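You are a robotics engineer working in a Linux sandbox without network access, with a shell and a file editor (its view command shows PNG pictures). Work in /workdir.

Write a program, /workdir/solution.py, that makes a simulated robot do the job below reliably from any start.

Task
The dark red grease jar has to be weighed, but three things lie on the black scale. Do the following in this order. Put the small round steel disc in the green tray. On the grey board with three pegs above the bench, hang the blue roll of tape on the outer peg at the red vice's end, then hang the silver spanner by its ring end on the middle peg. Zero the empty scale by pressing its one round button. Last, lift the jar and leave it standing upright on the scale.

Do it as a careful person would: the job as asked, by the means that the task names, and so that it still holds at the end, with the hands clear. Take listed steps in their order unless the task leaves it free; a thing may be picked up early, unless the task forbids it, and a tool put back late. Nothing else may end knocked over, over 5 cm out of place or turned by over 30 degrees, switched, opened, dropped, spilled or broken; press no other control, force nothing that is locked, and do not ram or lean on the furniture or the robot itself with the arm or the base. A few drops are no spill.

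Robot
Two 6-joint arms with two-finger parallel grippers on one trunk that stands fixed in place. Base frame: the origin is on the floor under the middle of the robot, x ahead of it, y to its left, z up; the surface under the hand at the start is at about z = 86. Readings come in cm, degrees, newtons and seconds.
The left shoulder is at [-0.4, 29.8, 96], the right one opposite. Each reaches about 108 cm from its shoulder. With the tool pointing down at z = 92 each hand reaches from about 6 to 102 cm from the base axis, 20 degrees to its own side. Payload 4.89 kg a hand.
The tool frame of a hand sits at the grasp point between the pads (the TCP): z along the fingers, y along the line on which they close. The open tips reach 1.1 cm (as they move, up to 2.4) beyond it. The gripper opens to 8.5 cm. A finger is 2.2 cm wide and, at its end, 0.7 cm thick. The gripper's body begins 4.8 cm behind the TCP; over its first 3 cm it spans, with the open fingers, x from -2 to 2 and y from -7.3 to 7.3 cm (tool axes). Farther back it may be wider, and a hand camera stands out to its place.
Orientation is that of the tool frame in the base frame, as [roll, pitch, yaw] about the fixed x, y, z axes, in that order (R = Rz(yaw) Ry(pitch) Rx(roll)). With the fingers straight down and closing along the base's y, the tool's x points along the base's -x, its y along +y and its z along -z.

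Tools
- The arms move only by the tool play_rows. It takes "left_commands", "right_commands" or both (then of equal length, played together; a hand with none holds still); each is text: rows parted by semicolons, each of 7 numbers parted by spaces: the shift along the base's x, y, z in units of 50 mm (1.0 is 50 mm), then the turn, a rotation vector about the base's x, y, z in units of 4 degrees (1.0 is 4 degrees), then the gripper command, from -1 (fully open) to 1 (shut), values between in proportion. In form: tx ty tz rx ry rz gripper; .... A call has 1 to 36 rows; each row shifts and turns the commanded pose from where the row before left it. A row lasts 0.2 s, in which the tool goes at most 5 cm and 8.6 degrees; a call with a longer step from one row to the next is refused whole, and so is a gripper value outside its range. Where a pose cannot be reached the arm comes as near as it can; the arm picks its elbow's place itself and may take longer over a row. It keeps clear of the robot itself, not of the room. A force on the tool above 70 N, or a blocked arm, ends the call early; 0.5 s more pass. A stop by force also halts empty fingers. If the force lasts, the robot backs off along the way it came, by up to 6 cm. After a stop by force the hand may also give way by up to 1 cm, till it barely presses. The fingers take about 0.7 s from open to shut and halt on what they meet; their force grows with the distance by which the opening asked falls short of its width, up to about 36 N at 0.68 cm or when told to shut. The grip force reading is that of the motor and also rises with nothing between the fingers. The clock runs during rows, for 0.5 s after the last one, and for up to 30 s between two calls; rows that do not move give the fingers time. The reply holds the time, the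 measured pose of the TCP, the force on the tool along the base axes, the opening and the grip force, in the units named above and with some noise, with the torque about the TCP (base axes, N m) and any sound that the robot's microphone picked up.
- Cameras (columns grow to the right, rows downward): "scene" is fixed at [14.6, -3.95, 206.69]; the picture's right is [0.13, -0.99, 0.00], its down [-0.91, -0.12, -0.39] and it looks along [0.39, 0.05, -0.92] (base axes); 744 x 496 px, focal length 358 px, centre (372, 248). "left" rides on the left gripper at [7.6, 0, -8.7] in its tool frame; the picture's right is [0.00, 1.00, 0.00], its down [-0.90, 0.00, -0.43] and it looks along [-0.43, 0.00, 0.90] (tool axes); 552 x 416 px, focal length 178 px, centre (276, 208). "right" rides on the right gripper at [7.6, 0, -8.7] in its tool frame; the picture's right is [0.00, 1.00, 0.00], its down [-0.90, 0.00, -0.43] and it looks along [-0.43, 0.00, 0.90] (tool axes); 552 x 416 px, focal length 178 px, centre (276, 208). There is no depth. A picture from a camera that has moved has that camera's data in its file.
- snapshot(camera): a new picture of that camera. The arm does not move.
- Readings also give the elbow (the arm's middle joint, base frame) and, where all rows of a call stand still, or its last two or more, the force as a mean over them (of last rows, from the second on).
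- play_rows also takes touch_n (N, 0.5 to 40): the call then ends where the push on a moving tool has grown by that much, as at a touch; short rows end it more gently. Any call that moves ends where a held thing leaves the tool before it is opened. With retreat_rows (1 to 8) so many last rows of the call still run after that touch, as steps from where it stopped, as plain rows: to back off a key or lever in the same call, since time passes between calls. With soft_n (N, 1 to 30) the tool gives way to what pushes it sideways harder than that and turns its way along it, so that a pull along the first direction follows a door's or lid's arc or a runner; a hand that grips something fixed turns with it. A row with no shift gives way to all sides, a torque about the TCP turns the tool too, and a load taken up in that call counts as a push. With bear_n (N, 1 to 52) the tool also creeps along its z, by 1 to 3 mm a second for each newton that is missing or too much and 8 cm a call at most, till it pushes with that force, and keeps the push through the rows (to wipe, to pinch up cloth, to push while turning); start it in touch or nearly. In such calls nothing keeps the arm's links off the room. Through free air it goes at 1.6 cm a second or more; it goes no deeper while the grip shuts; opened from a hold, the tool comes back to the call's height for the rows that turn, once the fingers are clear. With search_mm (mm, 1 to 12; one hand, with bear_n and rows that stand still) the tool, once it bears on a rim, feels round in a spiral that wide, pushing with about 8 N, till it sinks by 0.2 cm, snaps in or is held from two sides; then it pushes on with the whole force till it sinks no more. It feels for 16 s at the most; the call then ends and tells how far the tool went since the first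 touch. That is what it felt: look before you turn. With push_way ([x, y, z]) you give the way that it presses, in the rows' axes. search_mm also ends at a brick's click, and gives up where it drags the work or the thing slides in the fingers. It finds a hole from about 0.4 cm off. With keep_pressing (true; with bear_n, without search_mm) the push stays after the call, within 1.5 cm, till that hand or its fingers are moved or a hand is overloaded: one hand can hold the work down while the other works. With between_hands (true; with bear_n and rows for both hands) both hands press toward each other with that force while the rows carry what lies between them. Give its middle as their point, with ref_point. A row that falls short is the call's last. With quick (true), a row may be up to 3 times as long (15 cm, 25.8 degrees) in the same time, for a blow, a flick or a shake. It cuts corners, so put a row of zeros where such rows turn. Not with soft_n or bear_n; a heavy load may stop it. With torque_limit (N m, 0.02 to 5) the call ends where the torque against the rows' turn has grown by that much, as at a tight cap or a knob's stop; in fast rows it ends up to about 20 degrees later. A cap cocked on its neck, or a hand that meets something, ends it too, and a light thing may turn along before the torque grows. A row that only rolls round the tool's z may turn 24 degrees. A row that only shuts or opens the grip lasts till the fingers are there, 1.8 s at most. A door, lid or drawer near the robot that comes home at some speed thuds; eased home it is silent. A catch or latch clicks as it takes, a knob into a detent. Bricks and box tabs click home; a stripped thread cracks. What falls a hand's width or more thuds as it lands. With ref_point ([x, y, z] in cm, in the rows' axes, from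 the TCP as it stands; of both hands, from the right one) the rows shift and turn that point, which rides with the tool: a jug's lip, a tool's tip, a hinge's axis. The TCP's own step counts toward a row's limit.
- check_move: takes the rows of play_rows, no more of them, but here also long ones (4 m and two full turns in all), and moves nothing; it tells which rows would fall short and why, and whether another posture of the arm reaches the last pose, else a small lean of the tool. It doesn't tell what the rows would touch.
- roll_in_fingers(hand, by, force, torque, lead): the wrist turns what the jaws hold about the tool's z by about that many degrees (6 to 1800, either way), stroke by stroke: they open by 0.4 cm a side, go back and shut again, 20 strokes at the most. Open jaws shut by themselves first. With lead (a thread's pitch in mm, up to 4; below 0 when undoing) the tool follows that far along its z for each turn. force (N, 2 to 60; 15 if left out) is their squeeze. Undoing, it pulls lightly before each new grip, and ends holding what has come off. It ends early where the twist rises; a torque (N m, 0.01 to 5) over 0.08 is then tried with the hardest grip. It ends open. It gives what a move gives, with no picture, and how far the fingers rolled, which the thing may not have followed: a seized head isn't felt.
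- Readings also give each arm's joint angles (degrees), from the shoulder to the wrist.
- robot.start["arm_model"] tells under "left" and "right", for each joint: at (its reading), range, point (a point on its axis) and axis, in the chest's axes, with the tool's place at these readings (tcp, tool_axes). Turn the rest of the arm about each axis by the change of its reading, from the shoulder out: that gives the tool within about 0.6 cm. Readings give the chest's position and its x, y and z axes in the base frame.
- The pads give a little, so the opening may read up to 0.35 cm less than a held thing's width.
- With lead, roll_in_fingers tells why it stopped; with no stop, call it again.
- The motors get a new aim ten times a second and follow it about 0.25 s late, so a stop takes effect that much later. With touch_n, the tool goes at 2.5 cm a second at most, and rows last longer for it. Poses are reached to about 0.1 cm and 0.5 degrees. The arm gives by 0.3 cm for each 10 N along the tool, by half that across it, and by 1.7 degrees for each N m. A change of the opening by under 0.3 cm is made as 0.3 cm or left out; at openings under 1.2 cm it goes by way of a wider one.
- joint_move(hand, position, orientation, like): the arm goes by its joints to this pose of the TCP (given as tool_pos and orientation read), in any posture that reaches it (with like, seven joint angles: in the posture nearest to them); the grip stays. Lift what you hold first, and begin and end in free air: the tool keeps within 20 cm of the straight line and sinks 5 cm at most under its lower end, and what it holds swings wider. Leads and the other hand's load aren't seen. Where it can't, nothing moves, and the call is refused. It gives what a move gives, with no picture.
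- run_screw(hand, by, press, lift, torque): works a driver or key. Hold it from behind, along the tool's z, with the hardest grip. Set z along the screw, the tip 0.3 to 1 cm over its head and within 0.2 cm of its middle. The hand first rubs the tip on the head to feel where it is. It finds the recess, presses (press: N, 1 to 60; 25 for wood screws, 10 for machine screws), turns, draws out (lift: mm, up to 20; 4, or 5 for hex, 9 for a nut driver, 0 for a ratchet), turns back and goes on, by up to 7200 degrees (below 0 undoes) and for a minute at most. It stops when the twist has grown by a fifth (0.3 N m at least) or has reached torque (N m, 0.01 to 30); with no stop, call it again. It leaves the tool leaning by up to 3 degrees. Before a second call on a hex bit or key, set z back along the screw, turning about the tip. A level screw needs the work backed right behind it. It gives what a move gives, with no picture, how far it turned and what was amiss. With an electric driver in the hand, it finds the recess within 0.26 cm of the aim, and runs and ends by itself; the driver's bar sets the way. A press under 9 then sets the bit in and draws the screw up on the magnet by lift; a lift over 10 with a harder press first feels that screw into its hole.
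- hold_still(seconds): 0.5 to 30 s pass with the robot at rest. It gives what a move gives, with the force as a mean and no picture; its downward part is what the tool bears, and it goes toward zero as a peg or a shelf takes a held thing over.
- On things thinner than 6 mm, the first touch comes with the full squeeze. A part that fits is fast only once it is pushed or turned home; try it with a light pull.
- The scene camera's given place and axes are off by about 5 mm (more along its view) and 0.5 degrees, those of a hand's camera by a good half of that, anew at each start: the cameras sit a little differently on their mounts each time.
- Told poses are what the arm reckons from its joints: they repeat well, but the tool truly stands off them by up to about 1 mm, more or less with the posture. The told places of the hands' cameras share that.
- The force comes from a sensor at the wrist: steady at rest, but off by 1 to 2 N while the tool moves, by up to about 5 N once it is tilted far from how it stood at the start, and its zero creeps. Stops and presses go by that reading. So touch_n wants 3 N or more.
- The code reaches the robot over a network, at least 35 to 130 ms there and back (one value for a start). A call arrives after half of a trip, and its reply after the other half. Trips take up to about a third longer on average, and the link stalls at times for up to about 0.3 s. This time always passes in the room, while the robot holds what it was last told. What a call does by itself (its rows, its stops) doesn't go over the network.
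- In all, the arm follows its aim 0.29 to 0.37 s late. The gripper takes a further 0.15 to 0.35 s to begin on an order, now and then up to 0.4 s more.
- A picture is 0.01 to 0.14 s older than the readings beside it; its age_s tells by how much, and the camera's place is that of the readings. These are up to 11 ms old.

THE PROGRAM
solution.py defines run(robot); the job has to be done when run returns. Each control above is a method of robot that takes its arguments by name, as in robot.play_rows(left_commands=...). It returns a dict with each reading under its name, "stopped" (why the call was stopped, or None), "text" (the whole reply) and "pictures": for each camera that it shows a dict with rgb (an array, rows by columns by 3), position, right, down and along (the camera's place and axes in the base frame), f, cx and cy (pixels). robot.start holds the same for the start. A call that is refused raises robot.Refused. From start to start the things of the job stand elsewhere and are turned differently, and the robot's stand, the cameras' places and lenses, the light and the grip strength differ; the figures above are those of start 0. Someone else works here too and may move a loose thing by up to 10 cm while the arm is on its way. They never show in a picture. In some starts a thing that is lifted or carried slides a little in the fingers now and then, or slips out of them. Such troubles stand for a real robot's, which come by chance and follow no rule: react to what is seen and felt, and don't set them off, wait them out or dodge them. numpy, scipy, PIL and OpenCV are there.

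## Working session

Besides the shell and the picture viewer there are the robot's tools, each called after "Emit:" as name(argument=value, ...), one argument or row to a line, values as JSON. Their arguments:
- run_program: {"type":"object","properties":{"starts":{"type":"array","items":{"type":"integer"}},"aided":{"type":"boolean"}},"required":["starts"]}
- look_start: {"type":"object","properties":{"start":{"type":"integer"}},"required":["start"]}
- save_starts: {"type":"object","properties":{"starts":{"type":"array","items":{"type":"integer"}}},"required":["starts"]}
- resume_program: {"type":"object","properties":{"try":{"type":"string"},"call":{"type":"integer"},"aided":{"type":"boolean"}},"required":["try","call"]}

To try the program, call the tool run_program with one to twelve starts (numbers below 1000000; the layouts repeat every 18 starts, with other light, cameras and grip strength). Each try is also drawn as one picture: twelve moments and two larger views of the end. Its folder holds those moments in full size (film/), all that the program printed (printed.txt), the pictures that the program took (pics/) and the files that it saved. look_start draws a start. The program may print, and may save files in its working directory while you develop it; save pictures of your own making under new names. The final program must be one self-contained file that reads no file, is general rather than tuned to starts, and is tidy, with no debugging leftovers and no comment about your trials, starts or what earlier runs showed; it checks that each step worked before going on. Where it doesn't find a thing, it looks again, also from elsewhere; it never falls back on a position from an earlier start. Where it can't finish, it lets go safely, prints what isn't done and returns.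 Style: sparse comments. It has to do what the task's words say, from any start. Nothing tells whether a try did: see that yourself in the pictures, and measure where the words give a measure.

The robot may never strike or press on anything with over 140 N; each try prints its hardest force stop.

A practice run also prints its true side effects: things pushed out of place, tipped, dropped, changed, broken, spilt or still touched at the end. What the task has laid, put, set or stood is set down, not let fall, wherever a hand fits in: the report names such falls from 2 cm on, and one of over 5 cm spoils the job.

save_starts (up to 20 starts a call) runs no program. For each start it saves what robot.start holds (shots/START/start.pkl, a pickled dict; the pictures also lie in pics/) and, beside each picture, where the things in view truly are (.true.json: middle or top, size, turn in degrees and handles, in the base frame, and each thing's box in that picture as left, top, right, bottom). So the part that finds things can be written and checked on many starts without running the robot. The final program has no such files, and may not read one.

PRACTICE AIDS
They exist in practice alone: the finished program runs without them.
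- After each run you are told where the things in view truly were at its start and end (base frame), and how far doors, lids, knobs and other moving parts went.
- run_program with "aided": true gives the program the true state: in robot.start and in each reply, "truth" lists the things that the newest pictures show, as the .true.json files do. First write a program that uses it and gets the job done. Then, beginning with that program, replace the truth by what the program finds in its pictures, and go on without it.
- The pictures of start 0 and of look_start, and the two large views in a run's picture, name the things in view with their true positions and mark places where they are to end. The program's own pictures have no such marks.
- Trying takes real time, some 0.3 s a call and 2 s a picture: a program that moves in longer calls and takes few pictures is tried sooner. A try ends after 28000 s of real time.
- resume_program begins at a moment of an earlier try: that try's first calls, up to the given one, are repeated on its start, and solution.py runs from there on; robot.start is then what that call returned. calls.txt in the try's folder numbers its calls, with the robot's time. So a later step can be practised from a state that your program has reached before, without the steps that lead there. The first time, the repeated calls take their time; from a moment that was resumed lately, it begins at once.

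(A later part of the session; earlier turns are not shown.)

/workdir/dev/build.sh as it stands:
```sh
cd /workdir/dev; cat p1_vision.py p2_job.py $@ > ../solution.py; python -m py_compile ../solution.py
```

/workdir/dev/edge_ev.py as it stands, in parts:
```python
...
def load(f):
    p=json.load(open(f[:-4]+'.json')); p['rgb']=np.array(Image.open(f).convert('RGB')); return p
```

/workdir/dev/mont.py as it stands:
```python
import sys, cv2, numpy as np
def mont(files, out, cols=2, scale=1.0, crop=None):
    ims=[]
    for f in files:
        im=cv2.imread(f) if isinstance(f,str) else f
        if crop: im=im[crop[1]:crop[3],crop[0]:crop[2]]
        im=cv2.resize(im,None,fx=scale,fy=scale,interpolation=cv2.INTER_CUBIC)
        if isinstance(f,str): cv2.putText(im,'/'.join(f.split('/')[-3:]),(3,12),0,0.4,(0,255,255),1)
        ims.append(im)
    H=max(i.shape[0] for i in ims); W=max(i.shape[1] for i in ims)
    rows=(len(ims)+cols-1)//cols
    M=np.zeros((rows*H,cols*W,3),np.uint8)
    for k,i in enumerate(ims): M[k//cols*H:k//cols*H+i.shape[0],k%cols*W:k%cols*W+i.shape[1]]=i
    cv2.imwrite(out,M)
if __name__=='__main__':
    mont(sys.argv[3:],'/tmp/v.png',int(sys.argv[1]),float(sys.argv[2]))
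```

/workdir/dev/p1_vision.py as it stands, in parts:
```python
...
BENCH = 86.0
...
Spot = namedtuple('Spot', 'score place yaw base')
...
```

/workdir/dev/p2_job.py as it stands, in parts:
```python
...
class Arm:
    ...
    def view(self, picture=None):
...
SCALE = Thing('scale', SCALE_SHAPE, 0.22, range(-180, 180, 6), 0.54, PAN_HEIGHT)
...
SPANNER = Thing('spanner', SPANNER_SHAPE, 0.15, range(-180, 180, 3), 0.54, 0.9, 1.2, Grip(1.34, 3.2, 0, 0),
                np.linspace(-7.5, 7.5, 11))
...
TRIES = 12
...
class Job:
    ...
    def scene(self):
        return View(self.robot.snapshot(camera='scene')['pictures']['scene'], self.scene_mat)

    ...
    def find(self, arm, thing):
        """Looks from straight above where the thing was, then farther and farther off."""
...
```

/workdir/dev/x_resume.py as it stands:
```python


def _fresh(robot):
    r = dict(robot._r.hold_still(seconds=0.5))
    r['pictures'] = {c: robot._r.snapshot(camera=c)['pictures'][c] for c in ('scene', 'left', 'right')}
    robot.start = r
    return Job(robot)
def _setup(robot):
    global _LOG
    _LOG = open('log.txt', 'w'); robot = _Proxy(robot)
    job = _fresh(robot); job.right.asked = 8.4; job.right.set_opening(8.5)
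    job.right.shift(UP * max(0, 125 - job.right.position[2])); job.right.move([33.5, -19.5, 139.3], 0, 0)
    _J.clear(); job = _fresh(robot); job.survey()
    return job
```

Emit:
run_program(
  starts=[211,212,213,214,215,216,217,218,219,220,221,229],
  aided=false,
)

```text
start 211: the program ran to its end; ended at 320 s after 212 calls; force stops 0; side effects: none; picture: runs/034_start211/film.png
truly, at the start (base frame, cm): steel setting disc middle [43.5, -20.6, 88.3], turned 71.0 degrees; green pass tray middle [70.6, -16.4, 87.5], turned 159.0 degrees; insulating tape middle [41.8, -9.8, 88.7], turned 173.0 degrees; right peg top [93.0, -17.0, 132.3], turned -90.0 degrees; spanner middle [52.9, -13.4, 88.2], turned 110.0 degrees; middle peg top [93.0, -1.0, 132.3], turned -90.0 degrees; parts scale tare button middle [37.2, -20.5, 87.9], slid to -0.0 (shut 0.0, open 0.2); grease jar middle [44.2, 17.3, 93.5], turned -2.0 degrees; parts scale pan top [47.6, -15.0, 87.8], turned -90.0 degrees
truly, at the end (base frame, cm): steel setting disc middle [70.2, -16.5, 86.9], turned 113.0 degrees; green pass tray middle [70.6, -16.4, 87.5], turned 159.0 degrees; insulating tape middle [92.6, -17.0, 130.6], turned -87.0 degrees; right peg top [93.0, -17.0, 132.3], turned -90.0 degrees; spanner middle [91.8, -1.0, 124.1], turned -180.0 degrees; middle peg top [93.0, -1.0, 132.3], turned -90.0 degrees; parts scale tare button middle [37.2, -20.5, 87.9], slid to -0.0 (shut 0.0, open 0.2); grease jar middle [47.6, -14.4, 95.3], turned -3.0 degrees; parts scale pan top [47.6, -15.0, 87.8], turned -90.0 degrees
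truly, parts that move: parts scale tare button slides from 0 (shut) to 2 (open) mm: -0 at the start, -0 to 1.6 on the way, -0 at the end; gauge plunger slides from 0 (shut) to 40 (open) mm: -0 at the start, -0 to -0 on the way, -0 at the end; hand valve lever turns from -20 (shut) to 20 (open) degrees: -20 at the start, -20 to -20 on the way, -20 at the end; throttle knob turns from -90 (shut) to 90 (open) degrees: 90 at the start, 90 to 90 on the way, 90 at the end; test cylinder rod slides from 0 (shut) to 60 (open) mm: 0 at the start, 0 to 0 on the way, 0 at the end; vice jaw slides from 0 (shut) to 80 (open) mm: -0 at the start, -0 to -0 on the way, -0 at the end; vice screw bar turns from 0 (shut) to 200 (open) degrees: -0 at the start, -0 to -0 on the way, -0 at the end
Trying again: the spanner slipped out of the fingers.
Done.

start 212: the program ran to its end; ended at 278 s after 177 calls; force stops 0; side effects: none; picture: runs/034_start212/film.png
truly, at the start (base frame, cm): steel setting disc middle [49.3, -13.5, 88.3], turned -91.0 degrees; green pass tray middle [91.8, -17.8, 87.5], turned 180.0 degrees; insulating tape middle [48.5, -6.0, 88.7], turned 99.0 degrees; right peg top [98.0, -12.0, 132.3], turned -90.0 degrees; spanner middle [56.6, -11.8, 88.2], turned 98.0 degrees; middle peg top [98.0, 4.0, 132.3], turned -90.0 degrees; parts scale tare button middle [39.9, -15.5, 87.9], slid to -0.0 (shut 0.0, open 0.2); grease jar middle [36.4, 15.2, 93.5], turned 33.0 degrees; parts scale pan top [50.3, -10.0, 87.8], turned -90.0 degrees
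truly, at the end (base frame, cm): steel setting disc middle [91.1, -17.9, 86.9], turned -44.0 degrees; green pass tray middle [91.8, -17.8, 87.5], turned 180.0 degrees; insulating tape middle [97.5, -12.1, 130.6], turned -91.0 degrees; right peg top [98.0, -12.0, 132.3], turned -90.0 degrees; spanner middle [96.4, 4.0, 124.1], turned 158.0 degrees; middle peg top [98.0, 4.0, 132.3], turned -90.0 degrees; parts scale tare button middle [39.9, -15.5, 87.9], slid to -0.0 (shut 0.0, open 0.2); grease jar middle [50.2, -10.0, 95.3], turned 33.0 degrees; parts scale pan top [50.3, -10.0, 87.8], turned -90.0 degrees
truly, parts that move: parts scale tare button slides from 0 (shut) to 2 (open) mm: -0 at the start, -0 to 1.2 on the way, -0 at the end; gauge plunger slides from 0 (shut) to 40 (open) mm: -0 at the start, -0 to -0 on the way, -0 at the end; hand valve lever turns from -20 (shut) to 20 (open) degrees: -20 at the start, -20 to -20 on the way, -20 at the end; throttle knob turns from -90 (shut) to 90 (open) degrees: 90 at the start, 90 to 90 on the way, 90 at the end; test cylinder rod slides from 0 (shut) to 60 (open) mm: 0 at the start, 0 to 0 on the way, 0 at the end; vice jaw slides from 0 (shut) to 80 (open) mm: -0 at the start, -0 to -0 on the way, -0 at the end; vice screw bar turns from 0 (shut) to 200 (open) degrees: -0 at the start, -0 to -0 on the way, -0 at the end
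Done.

start 213: the program ran to its end; ended at 311 s after 201 calls; force stops 0; side effects: none; picture: runs/034_start213/film.png
truly, at the start (base frame, cm): steel setting disc middle [48.7, -17.0, 88.3], turned 13.0 degrees; green pass tray middle [92.2, -7.6, 87.5], turned 165.0 degrees; insulating tape middle [43.8, -6.2, 88.7], turned -85.0 degrees; right peg top [93.0, -12.0, 132.3], turned -90.0 degrees; spanner middle [53.9, -10.0, 88.2], turned -90.0 degrees; middle peg top [93.0, 4.0, 132.3], turned -90.0 degrees; parts scale tare button middle [39.0, -15.5, 87.9], slid to -0.0 (shut 0.0, open 0.2); grease jar middle [47.8, 19.1, 93.5], turned 176.0 degrees; parts scale pan top [49.4, -10.0, 87.8], turned -90.0 degrees
truly, at the end (base frame, cm): steel setting disc middle [91.0, -7.7, 86.9], turned 15.0 degrees; green pass tray middle [92.2, -7.6, 87.5], turned 165.0 degrees; insulating tape middle [92.6, -12.1, 130.6], turned 89.0 degrees; right peg top [93.0, -12.0, 132.3], turned -90.0 degrees; spanner middle [91.7, 4.1, 124.1], turned 154.0 degrees; middle peg top [93.0, 4.0, 132.3], turned -90.0 degrees; parts scale tare button middle [39.0, -15.5, 87.9], slid to -0.0 (shut 0.0, open 0.2); grease jar middle [49.3, -10.1, 95.3], turned 176.0 degrees; parts scale pan top [49.4, -10.0, 87.8], turned -90.0 degrees
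truly, parts that move: parts scale tare button slides from 0 (shut) to 2 (open) mm: -0 at the start, -0 to 1.1 on the way, -0 at the end; gauge plunger slides from 0 (shut) to 40 (open) mm: -0 at the start, -0 to -0 on the way, -0 at the end; hand valve lever turns from -20 (shut) to 20 (open) degrees: -20 at the start, -20 to -20 on the way, -20 at the end; throttle knob turns from -90 (shut) to 90 (open) degrees: 90 at the start, 90 to 90 on the way, 90 at the end; test cylinder rod slides from 0 (shut) to 60 (open) mm: 0 at the start, 0 to 0 on the way, 0 at the end; vice jaw slides from 0 (shut) to 80 (open) mm: -0 at the start, -0 to -0 on the way, -0 at the end; vice screw bar turns from 0 (shut) to 200 (open) degrees: -0 at the start, -0 to -0 on the way, -0 at the end
Trying again: the spanner slipped out of the fingers.
Done.

start 214: the program ran to its end; ended at 280 s after 180 calls; force stops 0; side effects: none; picture: runs/034_start214/film.png
truly, at the start (base frame, cm): steel setting disc middle [33.1, -16.5, 88.3], turned 127.0 degrees; green pass tray middle [75.2, -21.9, 87.5], turned 30.0 degrees; insulating tape middle [35.0, -6.1, 88.7], turned 156.0 degrees; right peg top [93.0, -17.0, 132.3], turned -90.0 degrees; spanner middle [44.3, -11.7, 88.2], turned -90.0 degrees; middle peg top [93.0, -1.0, 132.3], turned -90.0 degrees; parts scale tare button middle [29.4, -17.2, 87.9], slid to -0.0 (shut 0.0, open 0.2); grease jar middle [34.0, 16.8, 93.5], turned -90.0 degrees; parts scale pan top [39.8, -11.7, 87.8], turned -90.0 degrees
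truly, at the end (base frame, cm): steel setting disc middle [75.1, -21.7, 86.9], turned 111.0 degrees; green pass tray middle [75.2, -21.9, 87.5], turned 30.0 degrees; insulating tape middle [92.4, -17.1, 130.6], turned -88.0 degrees; right peg top [93.0, -17.0, 132.3], turned -90.0 degrees; spanner middle [91.5, -1.0, 124.1], turned -157.0 degrees; middle peg top [93.0, -1.0, 132.3], turned -90.0 degrees; parts scale tare button middle [29.4, -17.2, 87.9], slid to -0.0 (shut 0.0, open 0.2); grease jar middle [40.0, -11.5, 95.3], turned -90.0 degrees; parts scale pan top [39.8, -11.7, 87.8], turned -90.0 degrees
truly, parts that move: parts scale tare button slides from 0 (shut) to 2 (open) mm: -0 at the start, -0 to 1.3 on the way, -0 at the end; gauge plunger slides from 0 (shut) to 40 (open) mm: -0 at the start, -0 to -0 on the way, -0 at the end; hand valve lever turns from -20 (shut) to 20 (open) degrees: -20 at the start, -20 to -20 on the way, -20 at the end; throttle knob turns from -90 (shut) to 90 (open) degrees: 90 at the start, 90 to 90 on the way, 90 at the end; test cylinder rod slides from 0 (shut) to 60 (open) mm: 0 at the start, 0 to 0 on the way, 0 at the end; vice jaw slides from 0 (shut) to 80 (open) mm: -0 at the start, -0 to -0 on the way, -0 at the end; vice screw bar turns from 0 (shut) to 200 (open) degrees: -0 at the start, -0 to -0 on the way, -0 at the end
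Done.

start 215: the program ran to its end; ended at 298 s after 178 calls; force stops 0; side effects: none; picture: runs/034_start215/film.png
truly, at the start (base frame, cm): steel setting disc middle [36.4, -14.0, 88.3], turned -90.0 degrees; green pass tray middle [76.6, -14.8, 87.5], turned 10.0 degrees; insulating tape middle [36.3, -7.3, 88.7], turned -174.0 degrees; right peg top [98.0, -12.0, 132.3], turned -90.0 degrees; spanner middle [46.9, -10.9, 88.2], turned -83.0 degrees; middle peg top [98.0, 4.0, 132.3], turned -90.0 degrees; parts scale tare button middle [29.5, -15.5, 87.9], slid to -0.0 (shut 0.0, open 0.2); grease jar middle [43.7, 15.0, 93.5], turned 75.0 degrees; parts scale pan top [39.9, -10.0, 87.8], turned -90.0 degrees
truly, at the end (base frame, cm): steel setting disc middle [76.6, -14.7, 86.9], turned -58.0 degrees; green pass tray middle [76.6, -14.8, 87.5], turned 10.0 degrees; insulating tape middle [97.4, -12.0, 130.6], turned 33.0 degrees; right peg top [98.0, -12.0, 132.3], turned -90.0 degrees; spanner middle [96.4, 3.8, 124.1], turned -130.0 degrees; middle peg top [98.0, 4.0, 132.3], turned -90.0 degrees; parts scale tare button middle [29.5, -15.5, 87.9], slid to -0.0 (shut 0.0, open 0.2); grease jar middle [39.9, -10.3, 95.3], turned 76.0 degrees; parts scale pan top [39.9, -10.0, 87.8], turned -90.0 degrees
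truly, parts that move: parts scale tare button slides from 0 (shut) to 2 (open) mm: -0 at the start, -0 to 1.6 on the way, -0 at the end; gauge plunger slides from 0 (shut) to 40 (open) mm: -0 at the start, -0 to -0 on the way, -0 at the end; hand valve lever turns from -20 (shut) to 20 (open) degrees: -20 at the start, -20 to -20 on the way, -20 at the end; throttle knob turns from -90 (shut) to 90 (open) degrees: 90 at the start, 90 to 90 on the way, 90 at the end; test cylinder rod slides from 0 (shut) to 60 (open) mm: 0 at the start, 0 to 0 on the way, 0 at the end; red air valve lever turns from 90 (shut) to 0 (open) degrees: 0 at the start, 0 to 0 on the way, 0 at the end; vice jaw slides from 0 (shut) to 80 (open) mm: -0 at the start, -0 to -0 on the way, -0 at the end; vice screw bar turns from 0 (shut) to 200 (open) degrees: -0 at the start, -0 to -0 on the way, -0 at the end
Done.

start 216: the program ran to its end; ended at 338 s after 223 calls; force stops 0; side effects: none; picture: runs/034_start216/film.png
truly, at the start (base frame, cm): steel setting disc middle [30.3, -12.7, 88.3], turned -120.0 degrees; green pass tray middle [72.7, -18.7, 87.5], turned -151.0 degrees; insulating tape middle [29.1, -4.2, 88.7], turned 166.0 degrees; right peg top [93.0, -12.0, 132.3], turned -90.0 degrees; spanner middle [40.4, -9.2, 88.2], turned -108.0 degrees; middle peg top [93.0, 4.0, 132.3], turned -90.0 degrees; parts scale tare button middle [26.1, -15.5, 87.9], slid to -0.0 (shut 0.0, open 0.2); grease jar middle [24.5, 13.9, 93.5], turned -13.0 degrees; parts scale pan top [36.5, -10.0, 87.8], turned -90.0 degrees
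truly, at the end (base frame, cm): steel setting disc middle [72.7, -18.6, 86.9], turned 171.0 degrees; green pass tray middle [72.7, -18.7, 87.5], turned -151.0 degrees; insulating tape middle [92.2, -12.1, 130.6], turned -88.0 degrees; right peg top [93.0, -12.0, 132.3], turned -90.0 degrees; spanner middle [91.3, 3.9, 124.1], turned -145.0 degrees; middle peg top [93.0, 4.0, 132.3], turned -90.0 degrees; parts scale tare button middle [26.1, -15.5, 87.9], slid to -0.0 (shut 0.0, open 0.2); grease jar middle [36.7, -9.8, 95.3], turned -13.0 degrees; parts scale pan top [36.5, -10.0, 87.8], turned -90.0 degrees
truly, parts that move: parts scale tare button slides from 0 (shut) to 2 (open) mm: -0 at the start, -0 to 1.3 on the way, -0 at the end; gauge plunger slides from 0 (shut) to 40 (open) mm: -0 at the start, -0 to -0 on the way, -0 at the end; hand valve lever turns from -20 (shut) to 20 (open) degrees: -20 at the start, -20 to -20 on the way, -20 at the end; throttle knob turns from -90 (shut) to 90 (open) degrees: 90 at the start, 90 to 90 on the way, 90 at the end; test cylinder rod slides from 0 (shut) to 60 (open) mm: 0 at the start, 0 to 0 on the way, 0 at the end; red air valve lever turns from 90 (shut) to 0 (open) degrees: 0 at the start, 0 to 0 on the way, 0 at the end; vice jaw slides from 0 (shut) to 80 (open) mm: -0 at the start, -0 to -0 on the way, -0 at the end; vice screw bar turns from 0 (shut) to 200 (open) degrees: -0 at the start, -0 to -0 on the way, -0 at the end
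Trying again: the tape does not lie as expected.
Trying again: the spanner slipped out of the fingers.
Done.

start 217: the program ran to its end; ended at 864 s after 581 calls; force stops 10, the hardest at 122 N; side effects: none; picture: runs/034_start217/film.png
truly, at the start (base frame, cm): steel setting disc middle [39.5, -7.2, 88.3], turned 180.0 degrees; green pass tray middle [64.6, -18.9, 87.5], turned 165.0 degrees; insulating tape middle [41.3, -0.5, 88.7], turned -90.0 degrees; right peg top [98.0, -12.0, 132.3], turned -90.0 degrees; spanner middle [51.3, -3.0, 88.2], turned -79.0 degrees; middle peg top [98.0, 4.0, 132.3], turned -90.0 degrees; parts scale tare button middle [34.4, -10.0, 87.9], slid to -0.0 (shut 0.0, open 0.2); grease jar middle [44.5, 17.6, 93.5], turned 152.0 degrees; parts scale pan top [44.8, -4.5, 87.8], turned -90.0 degrees
truly, at the end (base frame, cm): steel setting disc middle [64.3, -18.4, 86.9], turned 63.0 degrees; green pass tray middle [64.6, -18.9, 87.5], turned 165.0 degrees; insulating tape middle [97.6, -12.0, 130.6], turned 89.0 degrees; right peg top [98.0, -12.0, 132.3], turned -90.0 degrees; spanner middle [84.1, 10.0, 87.8], turned -72.0 degrees; middle peg top [98.0, 4.0, 132.3], turned -90.0 degrees; parts scale tare button middle [34.4, -10.0, 87.9], slid to -0.0 (shut 0.0, open 0.2); grease jar middle [44.5, 17.6, 93.5], turned 152.0 degrees; parts scale pan top [44.8, -4.5, 87.8], turned -90.0 degrees
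truly, parts that move: parts scale tare button slides from 0 (shut) to 2 (open) mm: -0 at the start, -0 to -0 on the way, -0 at the end; gauge plunger slides from 0 (shut) to 40 (open) mm: -0 at the start, -0 to -0 on the way, -0 at the end; hand valve lever turns from -20 (shut) to 20 (open) degrees: -20 at the start, -20 to -20 on the way, -20 at the end; throttle knob turns from -90 (shut) to 90 (open) degrees: 90 at the start, 90 to 90 on the way, 90 at the end; test cylinder rod slides from 0 (shut) to 60 (open) mm: 0 at the start, 0 to 0 on the way, 0 at the end; vice jaw slides from 0 (shut) to 80 (open) mm: -0 at the start, -0 to -0 on the way, -0 at the end; vice screw bar turns from 0 (shut) to 200 (open) degrees: -0 at the start, -0 to -0 on the way, -0 at the end; blue release sleeve slides from 0 (shut) to 5 (open) mm: -0 at the start, -0 to -0 on the way, -0 at the end
Trying again: the disc slipped out of the fingers.
Trying again: the spanner slipped out of the fingers.
At the peg the spanner slipped out of the fingers.
Trying again: the spanner does not hang on its peg.
Trying again: the right arm was stopped on its way.
Trying again: the right arm was stopped on its way.
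Trying again: the right arm was stopped on its way.
Trying again: the right arm was stopped on its way.
Trying again: the right arm was stopped on its way.
Trying again: the right arm was stopped on its way.
Trying again: the right arm was stopped on its way.
Trying again: the right arm was stopped on its way.
Trying again: the right arm was stopped on its way.
Trying again: the right arm was stopped on its way.
Giving up: it went wrong 12 times. Not done: hang the spanner on the middle peg; zero the scale; stand the jar on the scale.

start 218: the program ran to its end; ended at 297 s after 178 calls; force stops 0; side effects: none; picture: runs/034_start218/film.png
truly, at the start (base frame, cm): steel setting disc middle [27.1, -12.9, 88.3], turned 27.0 degrees; green pass tray middle [61.1, -10.7, 87.5], turned 78.0 degrees; insulating tape middle [27.2, -5.3, 88.7], turned -27.0 degrees; right peg top [93.0, -12.0, 132.3], turned -90.0 degrees; spanner middle [36.8, -10.0, 88.2], turned -90.0 degrees; middle peg top [93.0, 4.0, 132.3], turned -90.0 degrees; parts scale tare button middle [21.9, -15.5, 87.9], slid to -0.0 (shut 0.0, open 0.2); grease jar middle [48.6, 11.1, 93.5], turned 132.0 degrees; parts scale pan top [32.3, -10.0, 87.8], turned -90.0 degrees
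truly, at the end (base frame, cm): steel setting disc middle [61.0, -10.9, 86.9], turned 116.0 degrees; green pass tray middle [61.1, -10.7, 87.5], turned 78.0 degrees; insulating tape middle [92.5, -12.1, 130.6], turned 91.0 degrees; right peg top [93.0, -12.0, 132.3], turned -90.0 degrees; spanner middle [91.6, 3.8, 124.1], turned -126.0 degrees; middle peg top [93.0, 4.0, 132.3], turned -90.0 degrees; parts scale tare button middle [21.9, -15.5, 87.9], slid to -0.0 (shut 0.0, open 0.2); grease jar middle [32.5, -10.1, 95.3], turned 132.0 degrees; parts scale pan top [32.3, -10.0, 87.8], turned -90.0 degrees
truly, parts that move: parts scale tare button slides from 0 (shut) to 2 (open) mm: -0 at the start, -0 to 1.4 on the way, -0 at the end; gauge plunger slides from 0 (shut) to 40 (open) mm: -0 at the start, -0 to -0 on the way, -0 at the end; hand valve lever turns from -20 (shut) to 20 (open) degrees: -20 at the start, -20 to -20 on the way, -20 at the end; throttle knob turns from -90 (shut) to 90 (open) degrees: 90 at the start, 90 to 90 on the way, 90 at the end; test cylinder rod slides from 0 (shut) to 60 (open) mm: 0 at the start, 0 to 0 on the way, 0 at the end; red air valve lever turns from 90 (shut) to 0 (open) degrees: 0 at the start, 0 to 0 on the way, 0 at the end; vice jaw slides from 0 (shut) to 80 (open) mm: -0 at the start, -0 to -0 on the way, -0 at the end; vice screw bar turns from 0 (shut) to 200 (open) degrees: -0 at the start, -0 to -0 on the way, -0 at the end
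Done.

start 219: the program ran to its end; ended at 332 s after 211 calls; force stops 0; side effects: none; picture: runs/034_start219/film.png
truly, at the start (base frame, cm): steel setting disc middle [38.0, -9.7, 88.3], turned 10.0 degrees; green pass tray middle [73.1, -18.9, 87.5], turned 77.0 degrees; insulating tape middle [32.4, -0.9, 88.7], turned 85.0 degrees; right peg top [93.0, -12.0, 132.3], turned -90.0 degrees; spanner middle [44.3, -4.5, 88.2], turned -90.0 degrees; middle peg top [93.0, 4.0, 132.3], turned -90.0 degrees; parts scale tare button middle [29.4, -10.0, 87.9], slid to -0.0 (shut 0.0, open 0.2); grease jar middle [35.6, 17.8, 93.5], turned 76.0 degrees; parts scale pan top [39.8, -4.5, 87.8], turned -90.0 degrees
truly, at the end (base frame, cm): steel setting disc middle [72.7, -19.0, 86.9], turned -39.0 degrees; green pass tray middle [73.1, -18.9, 87.5], turned 77.0 degrees; insulating tape middle [92.5, -12.1, 130.6], turned -91.0 degrees; right peg top [93.0, -12.0, 132.3], turned -90.0 degrees; spanner middle [91.7, 4.0, 124.1], turned 169.0 degrees; middle peg top [93.0, 4.0, 132.3], turned -90.0 degrees; parts scale tare button middle [29.4, -10.0, 87.9], slid to -0.0 (shut 0.0, open 0.2); grease jar middle [39.8, -4.9, 95.3], turned 77.0 degrees; parts scale pan top [39.8, -4.5, 87.8], turned -90.0 degrees
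truly, parts that move: parts scale tare button slides from 0 (shut) to 2 (open) mm: -0 at the start, -0 to 1.6 on the way, -0 at the end; gauge plunger slides from 0 (shut) to 40 (open) mm: -0 at the start, -0 to -0 on the way, -0 at the end; hand valve lever turns from -20 (shut) to 20 (open) degrees: -20 at the start, -20 to -20 on the way, -20 at the end; throttle knob turns from -90 (shut) to 90 (open) degrees: 90 at the start, 90 to 90 on the way, 90 at the end; test cylinder rod slides from 0 (shut) to 60 (open) mm: 0 at the start, 0 to 0 on the way, 0 at the end; red air valve lever turns from 90 (shut) to 0 (open) degrees: 0 at the start, 0 to 0 on the way, 0 at the end; vice jaw slides from 0 (shut) to 80 (open) mm: -0 at the start, -0 to -0 on the way, -0 at the end; vice screw bar turns from 0 (shut) to 200 (open) degrees: -0 at the start, -0 to -0 on the way, -0 at the end
Trying again: the jar slipped out of the fingers.
Trying again: the jar slipped out of the fingers.
Done.

start 220: the program ran to its end; ended at 280 s after 180 calls; force stops 0; side effects: none; picture: runs/034_start220/film.png
truly, at the start (base frame, cm): steel setting disc middle [38.5, -13.5, 88.3], turned -2.0 degrees; green pass tray middle [83.3, -20.1, 87.5], turned -103.0 degrees; insulating tape middle [38.2, -4.3, 88.7], turned -8.0 degrees; right peg top [93.0, -12.0, 132.3], turned -90.0 degrees; spanner middle [48.0, -10.0, 88.2], turned -90.0 degrees; middle peg top [93.0, 4.0, 132.3], turned -90.0 degrees; parts scale tare button middle [33.1, -15.5, 87.9], slid to -0.0 (shut 0.0, open 0.2); grease jar middle [37.9, 7.5, 93.5], turned 0.0 degrees; parts scale pan top [43.5, -10.0, 87.8], turned -90.0 degrees
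truly, at the end (base frame, cm): steel setting disc middle [82.9, -20.4, 86.9], turned 16.0 degrees; green pass tray middle [83.3, -20.1, 87.5], turned -103.0 degrees; insulating tape middle [92.6, -12.0, 130.6], turned -93.0 degrees; right peg top [93.0, -12.0, 132.3], turned -90.0 degrees; spanner middle [91.7, 3.9, 124.1], turned -158.0 degrees; middle peg top [93.0, 4.0, 132.3], turned -90.0 degrees; parts scale tare button middle [33.1, -15.5, 87.9], slid to -0.0 (shut 0.0, open 0.2); grease jar middle [43.5, -10.0, 95.3], turned 1.0 degrees; parts scale pan top [43.5, -10.0, 87.8], turned -90.0 degrees
truly, parts that move: parts scale tare button slides from 0 (shut) to 2 (open) mm: -0 at the start, -0 to 1.4 on the way, -0 at the end; gauge plunger slides from 0 (shut) to 40 (open) mm: -0 at the start, -0 to -0 on the way, -0 at the end; hand valve lever turns from -20 (shut) to 20 (open) degrees: -20 at the start, -20 to -20 on the way, -20 at the end; throttle knob turns from -90 (shut) to 90 (open) degrees: 90 at the start, 90 to 90 on the way, 90 at the end; test cylinder rod slides from 0 (shut) to 60 (open) mm: 0 at the start, 0 to 0 on the way, 0 at the end; vice jaw slides from 0 (shut) to 80 (open) mm: -0 at the start, -0 to -0 on the way, -0 at the end; vice screw bar turns from 0 (shut) to 200 (open) degrees: -0 at the start, -0 to -0 on the way, -0 at the end
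Done.

start 221: the program ran to its end; ended at 296 s after 180 calls; force stops 0; side effects: none; picture: runs/034_start221/film.png
truly, at the start (base frame, cm): steel setting disc middle [30.7, -19.4, 88.3], turned -22.0 degrees; green pass tray middle [62.8, -17.0, 87.5], turned -108.0 degrees; insulating tape middle [29.3, -10.7, 88.7], turned 95.0 degrees; right peg top [98.0, -17.0, 132.3], turned -90.0 degrees; spanner middle [42.6, -13.5, 88.2], turned 75.0 degrees; middle peg top [98.0, -1.0, 132.3], turned -90.0 degrees; parts scale tare button middle [26.7, -20.5, 87.9], slid to -0.0 (shut 0.0, open 0.2); grease jar middle [52.5, 5.5, 93.5], turned -28.0 degrees; parts scale pan top [37.1, -15.0, 87.8], turned -90.0 degrees
truly, at the end (base frame, cm): steel setting disc middle [62.7, -17.2, 86.9], turned 17.0 degrees; green pass tray middle [62.8, -17.0, 87.5], turned -108.0 degrees; insulating tape middle [97.4, -17.0, 130.6], turned -89.0 degrees; right peg top [98.0, -17.0, 132.3], turned -90.0 degrees; spanner middle [96.7, -1.0, 124.1], turned -174.0 degrees; middle peg top [98.0, -1.0, 132.3], turned -90.0 degrees; parts scale tare button middle [26.7, -20.5, 87.9], slid to -0.0 (shut 0.0, open 0.2); grease jar middle [37.1, -15.0, 95.3], turned -29.0 degrees; parts scale pan top [37.1, -15.0, 87.8], turned -90.0 degrees
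truly, parts that move: parts scale tare button slides from 0 (shut) to 2 (open) mm: -0 at the start, -0 to 1.6 on the way, -0 at the end; gauge plunger slides from 0 (shut) to 40 (open) mm: -0 at the start, -0 to -0 on the way, -0 at the end; hand valve lever turns from -20 (shut) to 20 (open) degrees: -20 at the start, -20 to -20 on the way, -20 at the end; throttle knob turns from -90 (shut) to 90 (open) degrees: 90 at the start, 90 to 90 on the way, 90 at the end; test cylinder rod slides from 0 (shut) to 60 (open) mm: 0 at the start, 0 to 0 on the way, 0 at the end; vice jaw slides from 0 (shut) to 80 (open) mm: -0 at the start, -0 to -0 on the way, -0 at the end; vice screw bar turns from 0 (shut) to 200 (open) degrees: -0 at the start, -0 to -0 on the way, -0 at the end
Done.

start 229: the program ran to its end; ended at 290 s after 180 calls; force stops 0; side effects: none; picture: runs/034_start229/film.png
truly, at the start (base frame, cm): steel setting disc middle [43.5, -20.6, 88.3], turned 71.0 degrees; green pass tray middle [70.6, -16.4, 87.5], turned 159.0 degrees; insulating tape middle [41.8, -9.8, 88.7], turned 173.0 degrees; right peg top [93.0, -17.0, 132.3], turned -90.0 degrees; spanner middle [52.9, -13.4, 88.2], turned 110.0 degrees; middle peg top [93.0, -1.0, 132.3], turned -90.0 degrees; parts scale tare button middle [37.2, -20.5, 87.9], slid to -0.0 (shut 0.0, open 0.2); grease jar middle [44.2, 17.3, 93.5], turned -2.0 degrees; parts scale pan top [47.6, -15.0, 87.8], turned -90.0 degrees
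truly, at the end (base frame, cm): steel setting disc middle [71.2, -16.6, 86.9], turned 112.0 degrees; green pass tray middle [70.6, -16.4, 87.5], turned 159.0 degrees; insulating tape middle [92.5, -17.1, 130.6], turned -87.0 degrees; right peg top [93.0, -17.0, 132.3], turned -90.0 degrees; spanner middle [91.7, -1.0, 124.1], turned 160.0 degrees; middle peg top [93.0, -1.0, 132.3], turned -90.0 degrees; parts scale tare button middle [37.2, -20.5, 87.9], slid to -0.0 (shut 0.0, open 0.2); grease jar middle [47.7, -15.1, 95.3], turned -3.0 degrees; parts scale pan top [47.6, -15.0, 87.8], turned -90.0 degrees
truly, parts that move: parts scale tare button slides from 0 (shut) to 2 (open) mm: -0 at the start, -0 to 1.5 on the way, -0 at the end; gauge plunger slides from 0 (shut) to 40 (open) mm: -0 at the start, -0 to -0 on the way, -0 at the end; hand valve lever turns from -20 (shut) to 20 (open) degrees: -20 at the start, -20 to -20 on the way, -20 at the end; throttle knob turns from -90 (shut) to 90 (open) degrees: 90 at the start, 90 to 90 on the way, 90 at the end; test cylinder rod slides from 0 (shut) to 60 (open) mm: 0 at the start, 0 to 0 on the way, 0 at the end; vice jaw slides from 0 (shut) to 80 (open) mm: -0 at the start, -0 to -0 on the way, -0 at the end; vice screw bar turns from 0 (shut) to 200 (open) degrees: -0 at the start, -0 to -0 on the way, -0 at the end
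Done.
```

View /workdir/runs/034_start217/film.png

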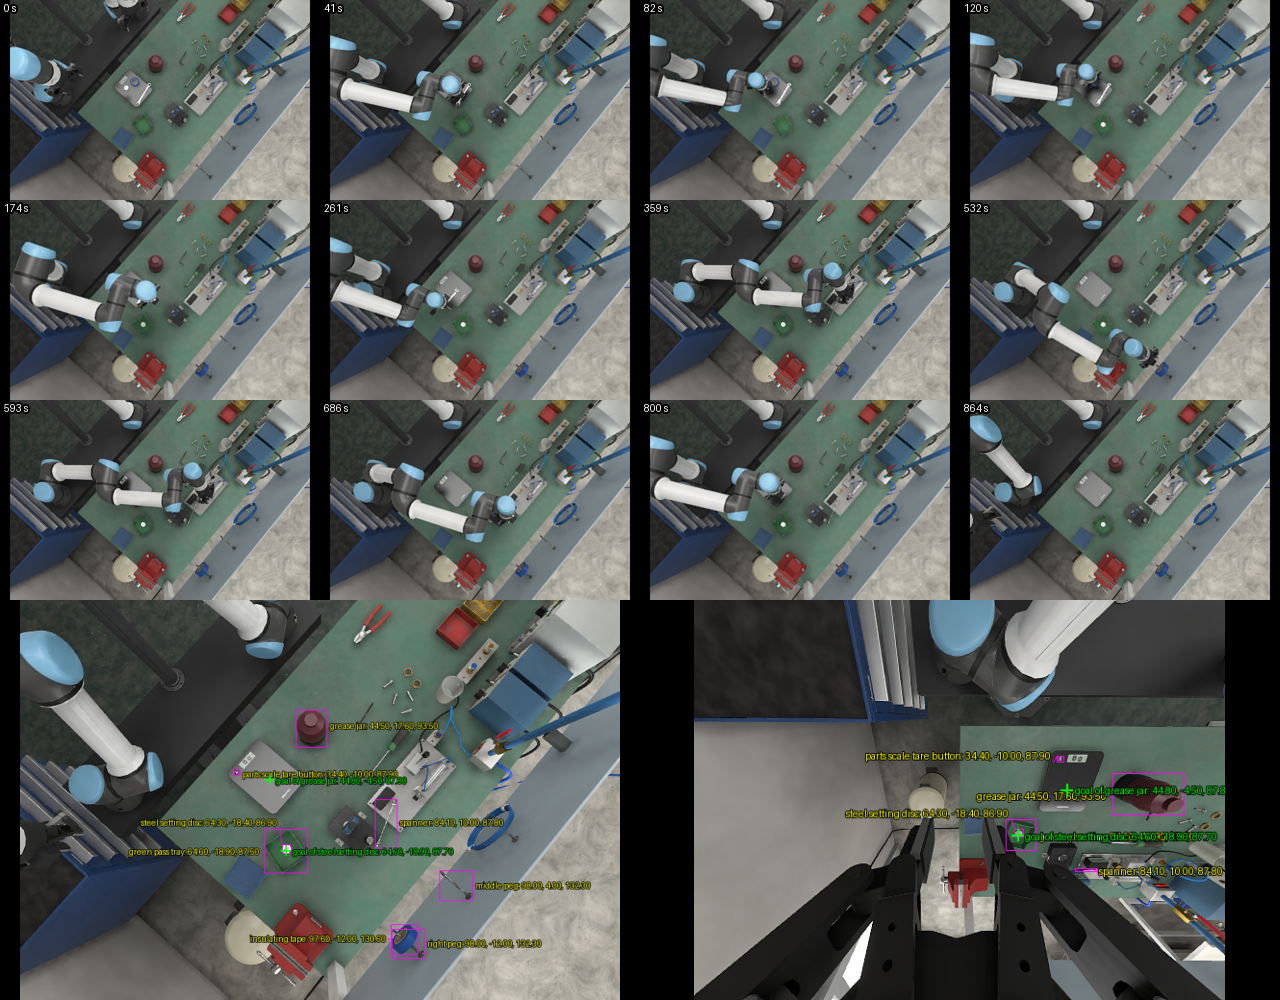

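```bash
cd /workdir; python - <<'E'
import sys,glob,os,json; sys.path.insert(0,'/workdir/dev')
al=sorted(glob.glob('/workdir/runs/034_start217/pics/*.png'))
for f in al:
    n=int(os.path.basename(f)[:3])
    if 175<n<320: p=json.load(open(f[:-4]+'.json')); print(os.path.basename(f), p['position'], p['along'])
E
sed -n '185,290p' runs/034_start217/calls.txt | tr '\n' ';'
```

```text
176_right.png [45.81, -13.42, 100.73] [0.0124, 0.4333, -0.9011]
190_right.png [46.2, -23.34, 104.38] [0.0023, 0.4338, -0.901]
193_right.png [46.46, -22.98, 100.77] [-0.0019, 0.432, -0.9019]
202_right.png [84.48, -0.62, 142.27] [0.5822, 0.0528, -0.8113]
206_right.png [76.16, 3.37, 140.19] [0.5941, 0.0519, -0.8028]
208_right.png [75.16, 8.01, 137.54] [0.8138, 0.0536, -0.5787]
210_right.png [75.17, -2.05, 137.59] [0.815, 0.0546, -0.577]
217_right.png [42.28, -4.57, 118.04] [0.4281, 0.0026, -0.9037]
220_right.png [76.41, 3.89, 109.5] [0.7738, -0.0015, -0.6333]
222_right.png [72.48, 18.91, 106.55] [0.8934, -0.0019, -0.4493]
226_right.png [72.2, 19.01, 108.88] [0.8963, 0.0092, -0.4432]
227_scene.png [68.55, -5.74, 210.92] [-0.0502, 0.0586, -0.997]
230_right.png [58.74, 12.95, 111.14] [0.645, -0.0068, -0.7642]
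234_right.png [71.34, 8.0, 107.22] [0.8953, -0.0006, -0.4453]
237_right.png [65.76, 8.12, 116.03] [0.6505, -0.0024, -0.7595]
241_right.png [59.38, 19.28, 106.33] [0.8978, -0.0015, -0.4404]
245_right.png [80.53, -12.07, 111.03] [0.6474, 0.0002, -0.7622]
247_right.png [72.46, -12.03, 111.98] [0.4334, 0.0027, -0.9012]
254_right.png [42.41, -4.54, 118.11] [0.427, 0.0035, -0.9042]
257_right.png [76.38, 3.86, 109.62] [0.772, 0.0014, -0.6357]
259_right.png [72.45, 18.85, 106.52] [0.8953, 0.0014, -0.4455]
263_right.png [72.3, 18.97, 108.84] [0.8957, 0.0039, -0.4447]
264_scene.png [68.55, -5.74, 210.92] [-0.0502, 0.0586, -0.997]
267_right.png [58.93, 12.46, 111.1] [0.6472, 0.0068, -0.7624]
271_right.png [71.32, 8.05, 107.33] [0.894, -0.0008, -0.4482]
274_right.png [65.72, 8.07, 116.09] [0.648, -0.0021, -0.7616]
277_right.png [59.44, 19.28, 106.49] [0.8935, 0.0046, -0.449]
280_right.png [59.25, 31.08, 106.34] [0.8961, 0.0038, -0.4439]
284_right.png [80.67, -12.09, 111.1] [0.6507, -0.0023, -0.7593]
286_right.png [72.39, -12.0, 111.99] [0.4325, 0.0009, -0.9017]
293_right.png [42.39, -4.58, 118.1] [0.4246, 0.0015, -0.9053]
296_right.png [76.41, 3.97, 109.43] [0.7741, -0.0023, -0.6331]
300_right.png [79.81, -6.31, 106.43] [0.896, -0.0043, -0.4441]
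302_right.png [88.32, -13.7, 106.44] [0.8954, 0.0037, -0.4453]
303_scene.png [68.55, -5.74, 210.92] [-0.0502, 0.0586, -0.997]
307_right.png [77.4, 13.19, 108.69] [0.8973, 0.0025, -0.4412]
310_right.png [72.88, 19.16, 106.42] [0.8973, 0.0026, -0.4412]
314_right.png [72.65, 19.55, 106.5] [0.8973, 0.003, -0.4413]
317_right.png [71.43, 8.22, 107.49] [0.8922, -0.0036, -0.4516]
185 296.9 s play_rows;186 297.0 s snapshot;187 300.6 s play_rows;188 302.0 s play_rows;189 302.1 s snapshot;190 304.8 s play_rows;191 304.9 s snapshot;192 307.1 s play_rows;193 308.1 s play_rows;194 309.0 s play_rows;195 309.0 s snapshot;196 310.1 s snapshot;197 314.0 s play_rows;198 314.9 s play_rows;199 315.0 s snapshot;200 317.0 s play_rows;201 319.3 s play_rows;202 320.2 s play_rows;203 320.2 s snapshot;204 322.4 s play_rows;205 324.3 s play_rows;206 324.4 s snapshot;207 326.9 s play_rows;208 328.2 s play_rows;209 328.3 s snapshot;210 330.5 s play_rows;211 333.2 s play_rows;212 334.3 s play_rows;213 334.4 s snapshot;214 336.9 s play_rows;215 336.9 s snapshot;216 339.0 s play_rows;217 341.1 s play_rows;218 342.6 s play_rows;219 345.5 s play_rows;220 346.4 s play_rows;221 346.5 s snapshot;222 350.1 s play_rows;223 351.5 s play_rows;224 351.5 s snapshot;225 354.2 s play_rows;226 354.3 s snapshot;227 356.4 s play_rows;228 357.4 s play_rows;229 358.3 s play_rows;230 358.3 s snapshot;231 359.4 s snapshot;232 363.2 s play_rows;233 364.1 s play_rows;234 364.2 s snapshot;235 366.2 s play_rows;236 368.5 s play_rows;237 369.4 s play_rows;238 369.5 s snapshot;239 371.7 s play_rows;240 373.6 s play_rows;241 373.7 s snapshot;242 376.2 s play_rows;243 377.5 s play_rows;244 377.6 s snapshot;245 380.0 s play_rows;246 380.1 s snapshot;247 381.8 s play_rows;248 386.0 s play_rows;249 388.1 s play_rows;250 388.2 s snapshot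;251 390.7 s play_rows;252 390.8 s snapshot;253 392.7 s play_rows;254 395.5 s play_rows;255 397.0 s play_rows;256 400.0 s play_rows;257 400.9 s play_rows;258 400.9 s snapshot;259 404.5 s play_rows;260 405.8 s play_rows;261 405.9 s snapshot;262 407.9 s play_rows;263 409.6 s play_rows;264 410.5 s play_rows;265 410.6 s snapshot;266 413.1 s play_rows;267 413.1 s snapshot;268 414.3 s snapshot;269 417.7 s play_rows;270 420.1 s play_rows;271 421.0 s play_rows;272 421.1 s snapshot;273 423.1 s play_rows;274 424.4 s play_rows;275 424.4 s snapshot;276 426.4 s play_rows;277 427.3 s play_rows;278 428.2 s play_rows;279 428.3 s snapshot;280 430.3 s play_rows;281 431.8 s play_rows;282 431.9 s snapshot;283 434.1 s play_rows;284 436.1 s play_rows;285 436.1 s snapshot;286 438.8 s play_rows;287 440.1 s play_rows;288 440.1 s snapshot;289 442.6 s play_rows;290 442.7 s snapshot;
```

```bash
cd /workdir; python - <<'E'
import sys; sys.path.insert(0,'/workdir/dev')
from mont import mont
d='/workdir/runs/034_start217/pics/'
mont([d+n+'_right.png' for n in ('202','206','220','237','245','247')],'/tmp/a.png',3,1)
E
cat > dev/x_b.py <<'E'
def run(robot):
    global find_pegs, TRIES
    find_pegs = lambda views: (1, np.array([[93.7, -12, 133], [93.7, 4, 133], [93.7, 20, 133]]))
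    Job.measure_peg = lambda self, guess: guess
    job = _setup(robot); job.find(job.right, SCALE)
    np.save('heights.npy', job.heights)
    job.where[SPANNER] = Spot(0, 87.7 + 4j, 0, BENCH)
    try: job.find(job.right, SPANNER)
    except Exception as e: print(repr(e))
    job.scene(); job.right.view()
E
sh dev/build.sh p3_log.py x_resume.py x_b.py
```

```text
(no output)
```

View /tmp/a.png

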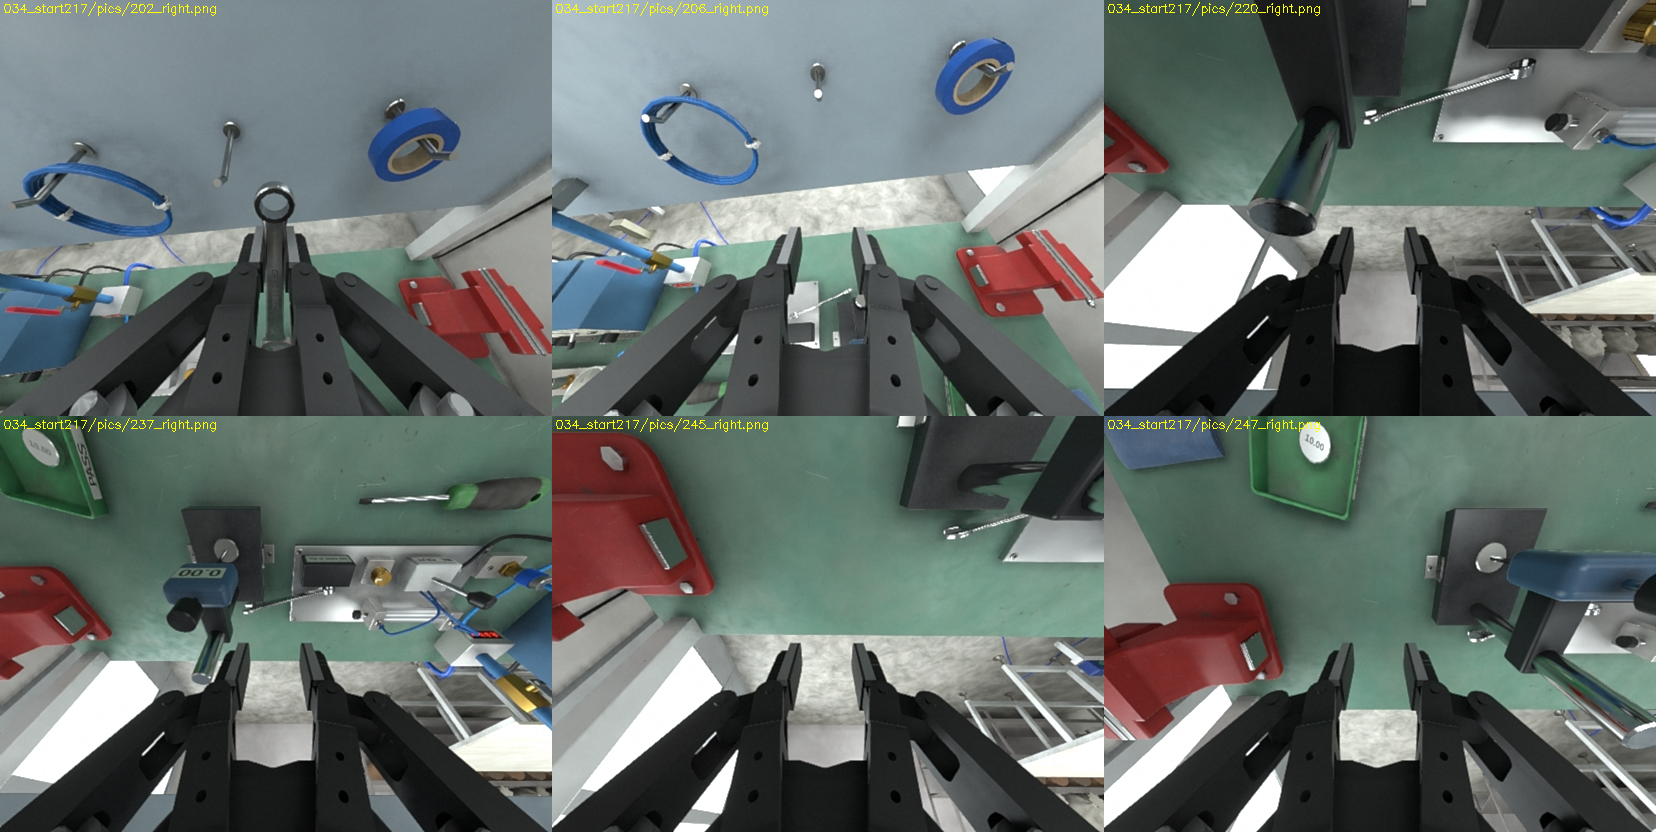

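Emit:
resume_program(
  try="034_start217",
  call=220,
  aided=true,
)

```text
start 217: the program ran to its end; ended at 525 s after 114 calls; force stops 1, the hardest at 84 N; side effects: none; picture: runs/035_start217/film.png
truly, at the start (base frame, cm): steel setting disc middle [39.5, -7.2, 88.3], turned 180.0 degrees; green pass tray middle [64.6, -18.9, 87.5], turned 165.0 degrees; insulating tape middle [41.3, -0.5, 88.7], turned -90.0 degrees; right peg top [98.0, -12.0, 132.3], turned -90.0 degrees; spanner middle [51.3, -3.0, 88.2], turned -79.0 degrees; middle peg top [98.0, 4.0, 132.3], turned -90.0 degrees; parts scale tare button middle [34.4, -10.0, 87.9], slid to -0.0 (shut 0.0, open 0.2); grease jar middle [44.5, 17.6, 93.5], turned 152.0 degrees; parts scale pan top [44.8, -4.5, 87.8], turned -90.0 degrees
truly, at the end (base frame, cm): steel setting disc middle [64.3, -18.4, 86.9], turned 63.0 degrees; green pass tray middle [64.6, -18.9, 87.5], turned 165.0 degrees; insulating tape middle [97.6, -12.0, 130.6], turned 89.0 degrees; right peg top [98.0, -12.0, 132.3], turned -90.0 degrees; spanner middle [84.1, 10.0, 87.8], turned -72.0 degrees; middle peg top [98.0, 4.0, 132.3], turned -90.0 degrees; parts scale tare button middle [34.4, -10.0, 87.9], slid to -0.0 (shut 0.0, open 0.2); grease jar middle [44.5, 17.6, 93.5], turned 152.0 degrees; parts scale pan top [44.8, -4.5, 87.8], turned -90.0 degrees; blue rag middle [59.9, -34.5, 86.3], its own corners [[54.0, -29.5, 86.1], [53.9, -30.1, 86.3], [54.1, -30.1, 86.5], [54.4, -29.6, 86.6]], 27% lying open; parts scale middle [43.0, -4.5, 86.9], turned -90.0 degrees
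truly, parts that move: parts scale tare button slides from 0 (shut) to 2 (open) mm: -0 at the start, -0 to -0 on the way, -0 at the end; gauge plunger slides from 0 (shut) to 40 (open) mm: -0 at the start, -0 to -0 on the way, -0 at the end; hand valve lever turns from -20 (shut) to 20 (open) degrees: -20 at the start, -20 to -20 on the way, -20 at the end; throttle knob turns from -90 (shut) to 90 (open) degrees: 90 at the start, 90 to 90 on the way, 90 at the end; test cylinder rod slides from 0 (shut) to 60 (open) mm: 0 at the start, 0 to 0 on the way, 0 at the end; vice jaw slides from 0 (shut) to 80 (open) mm: -0 at the start, -0 to -0 on the way, -0 at the end; vice screw bar turns from 0 (shut) to 200 (open) degrees: -0 at the start, -0 to -0 on the way, -0 at the end; blue release sleeve slides from 0 (shut) to 5 (open) mm: -0 at the start, -0 to -0 on the way, -0 at the end
Failure('the spanner was not found')
```

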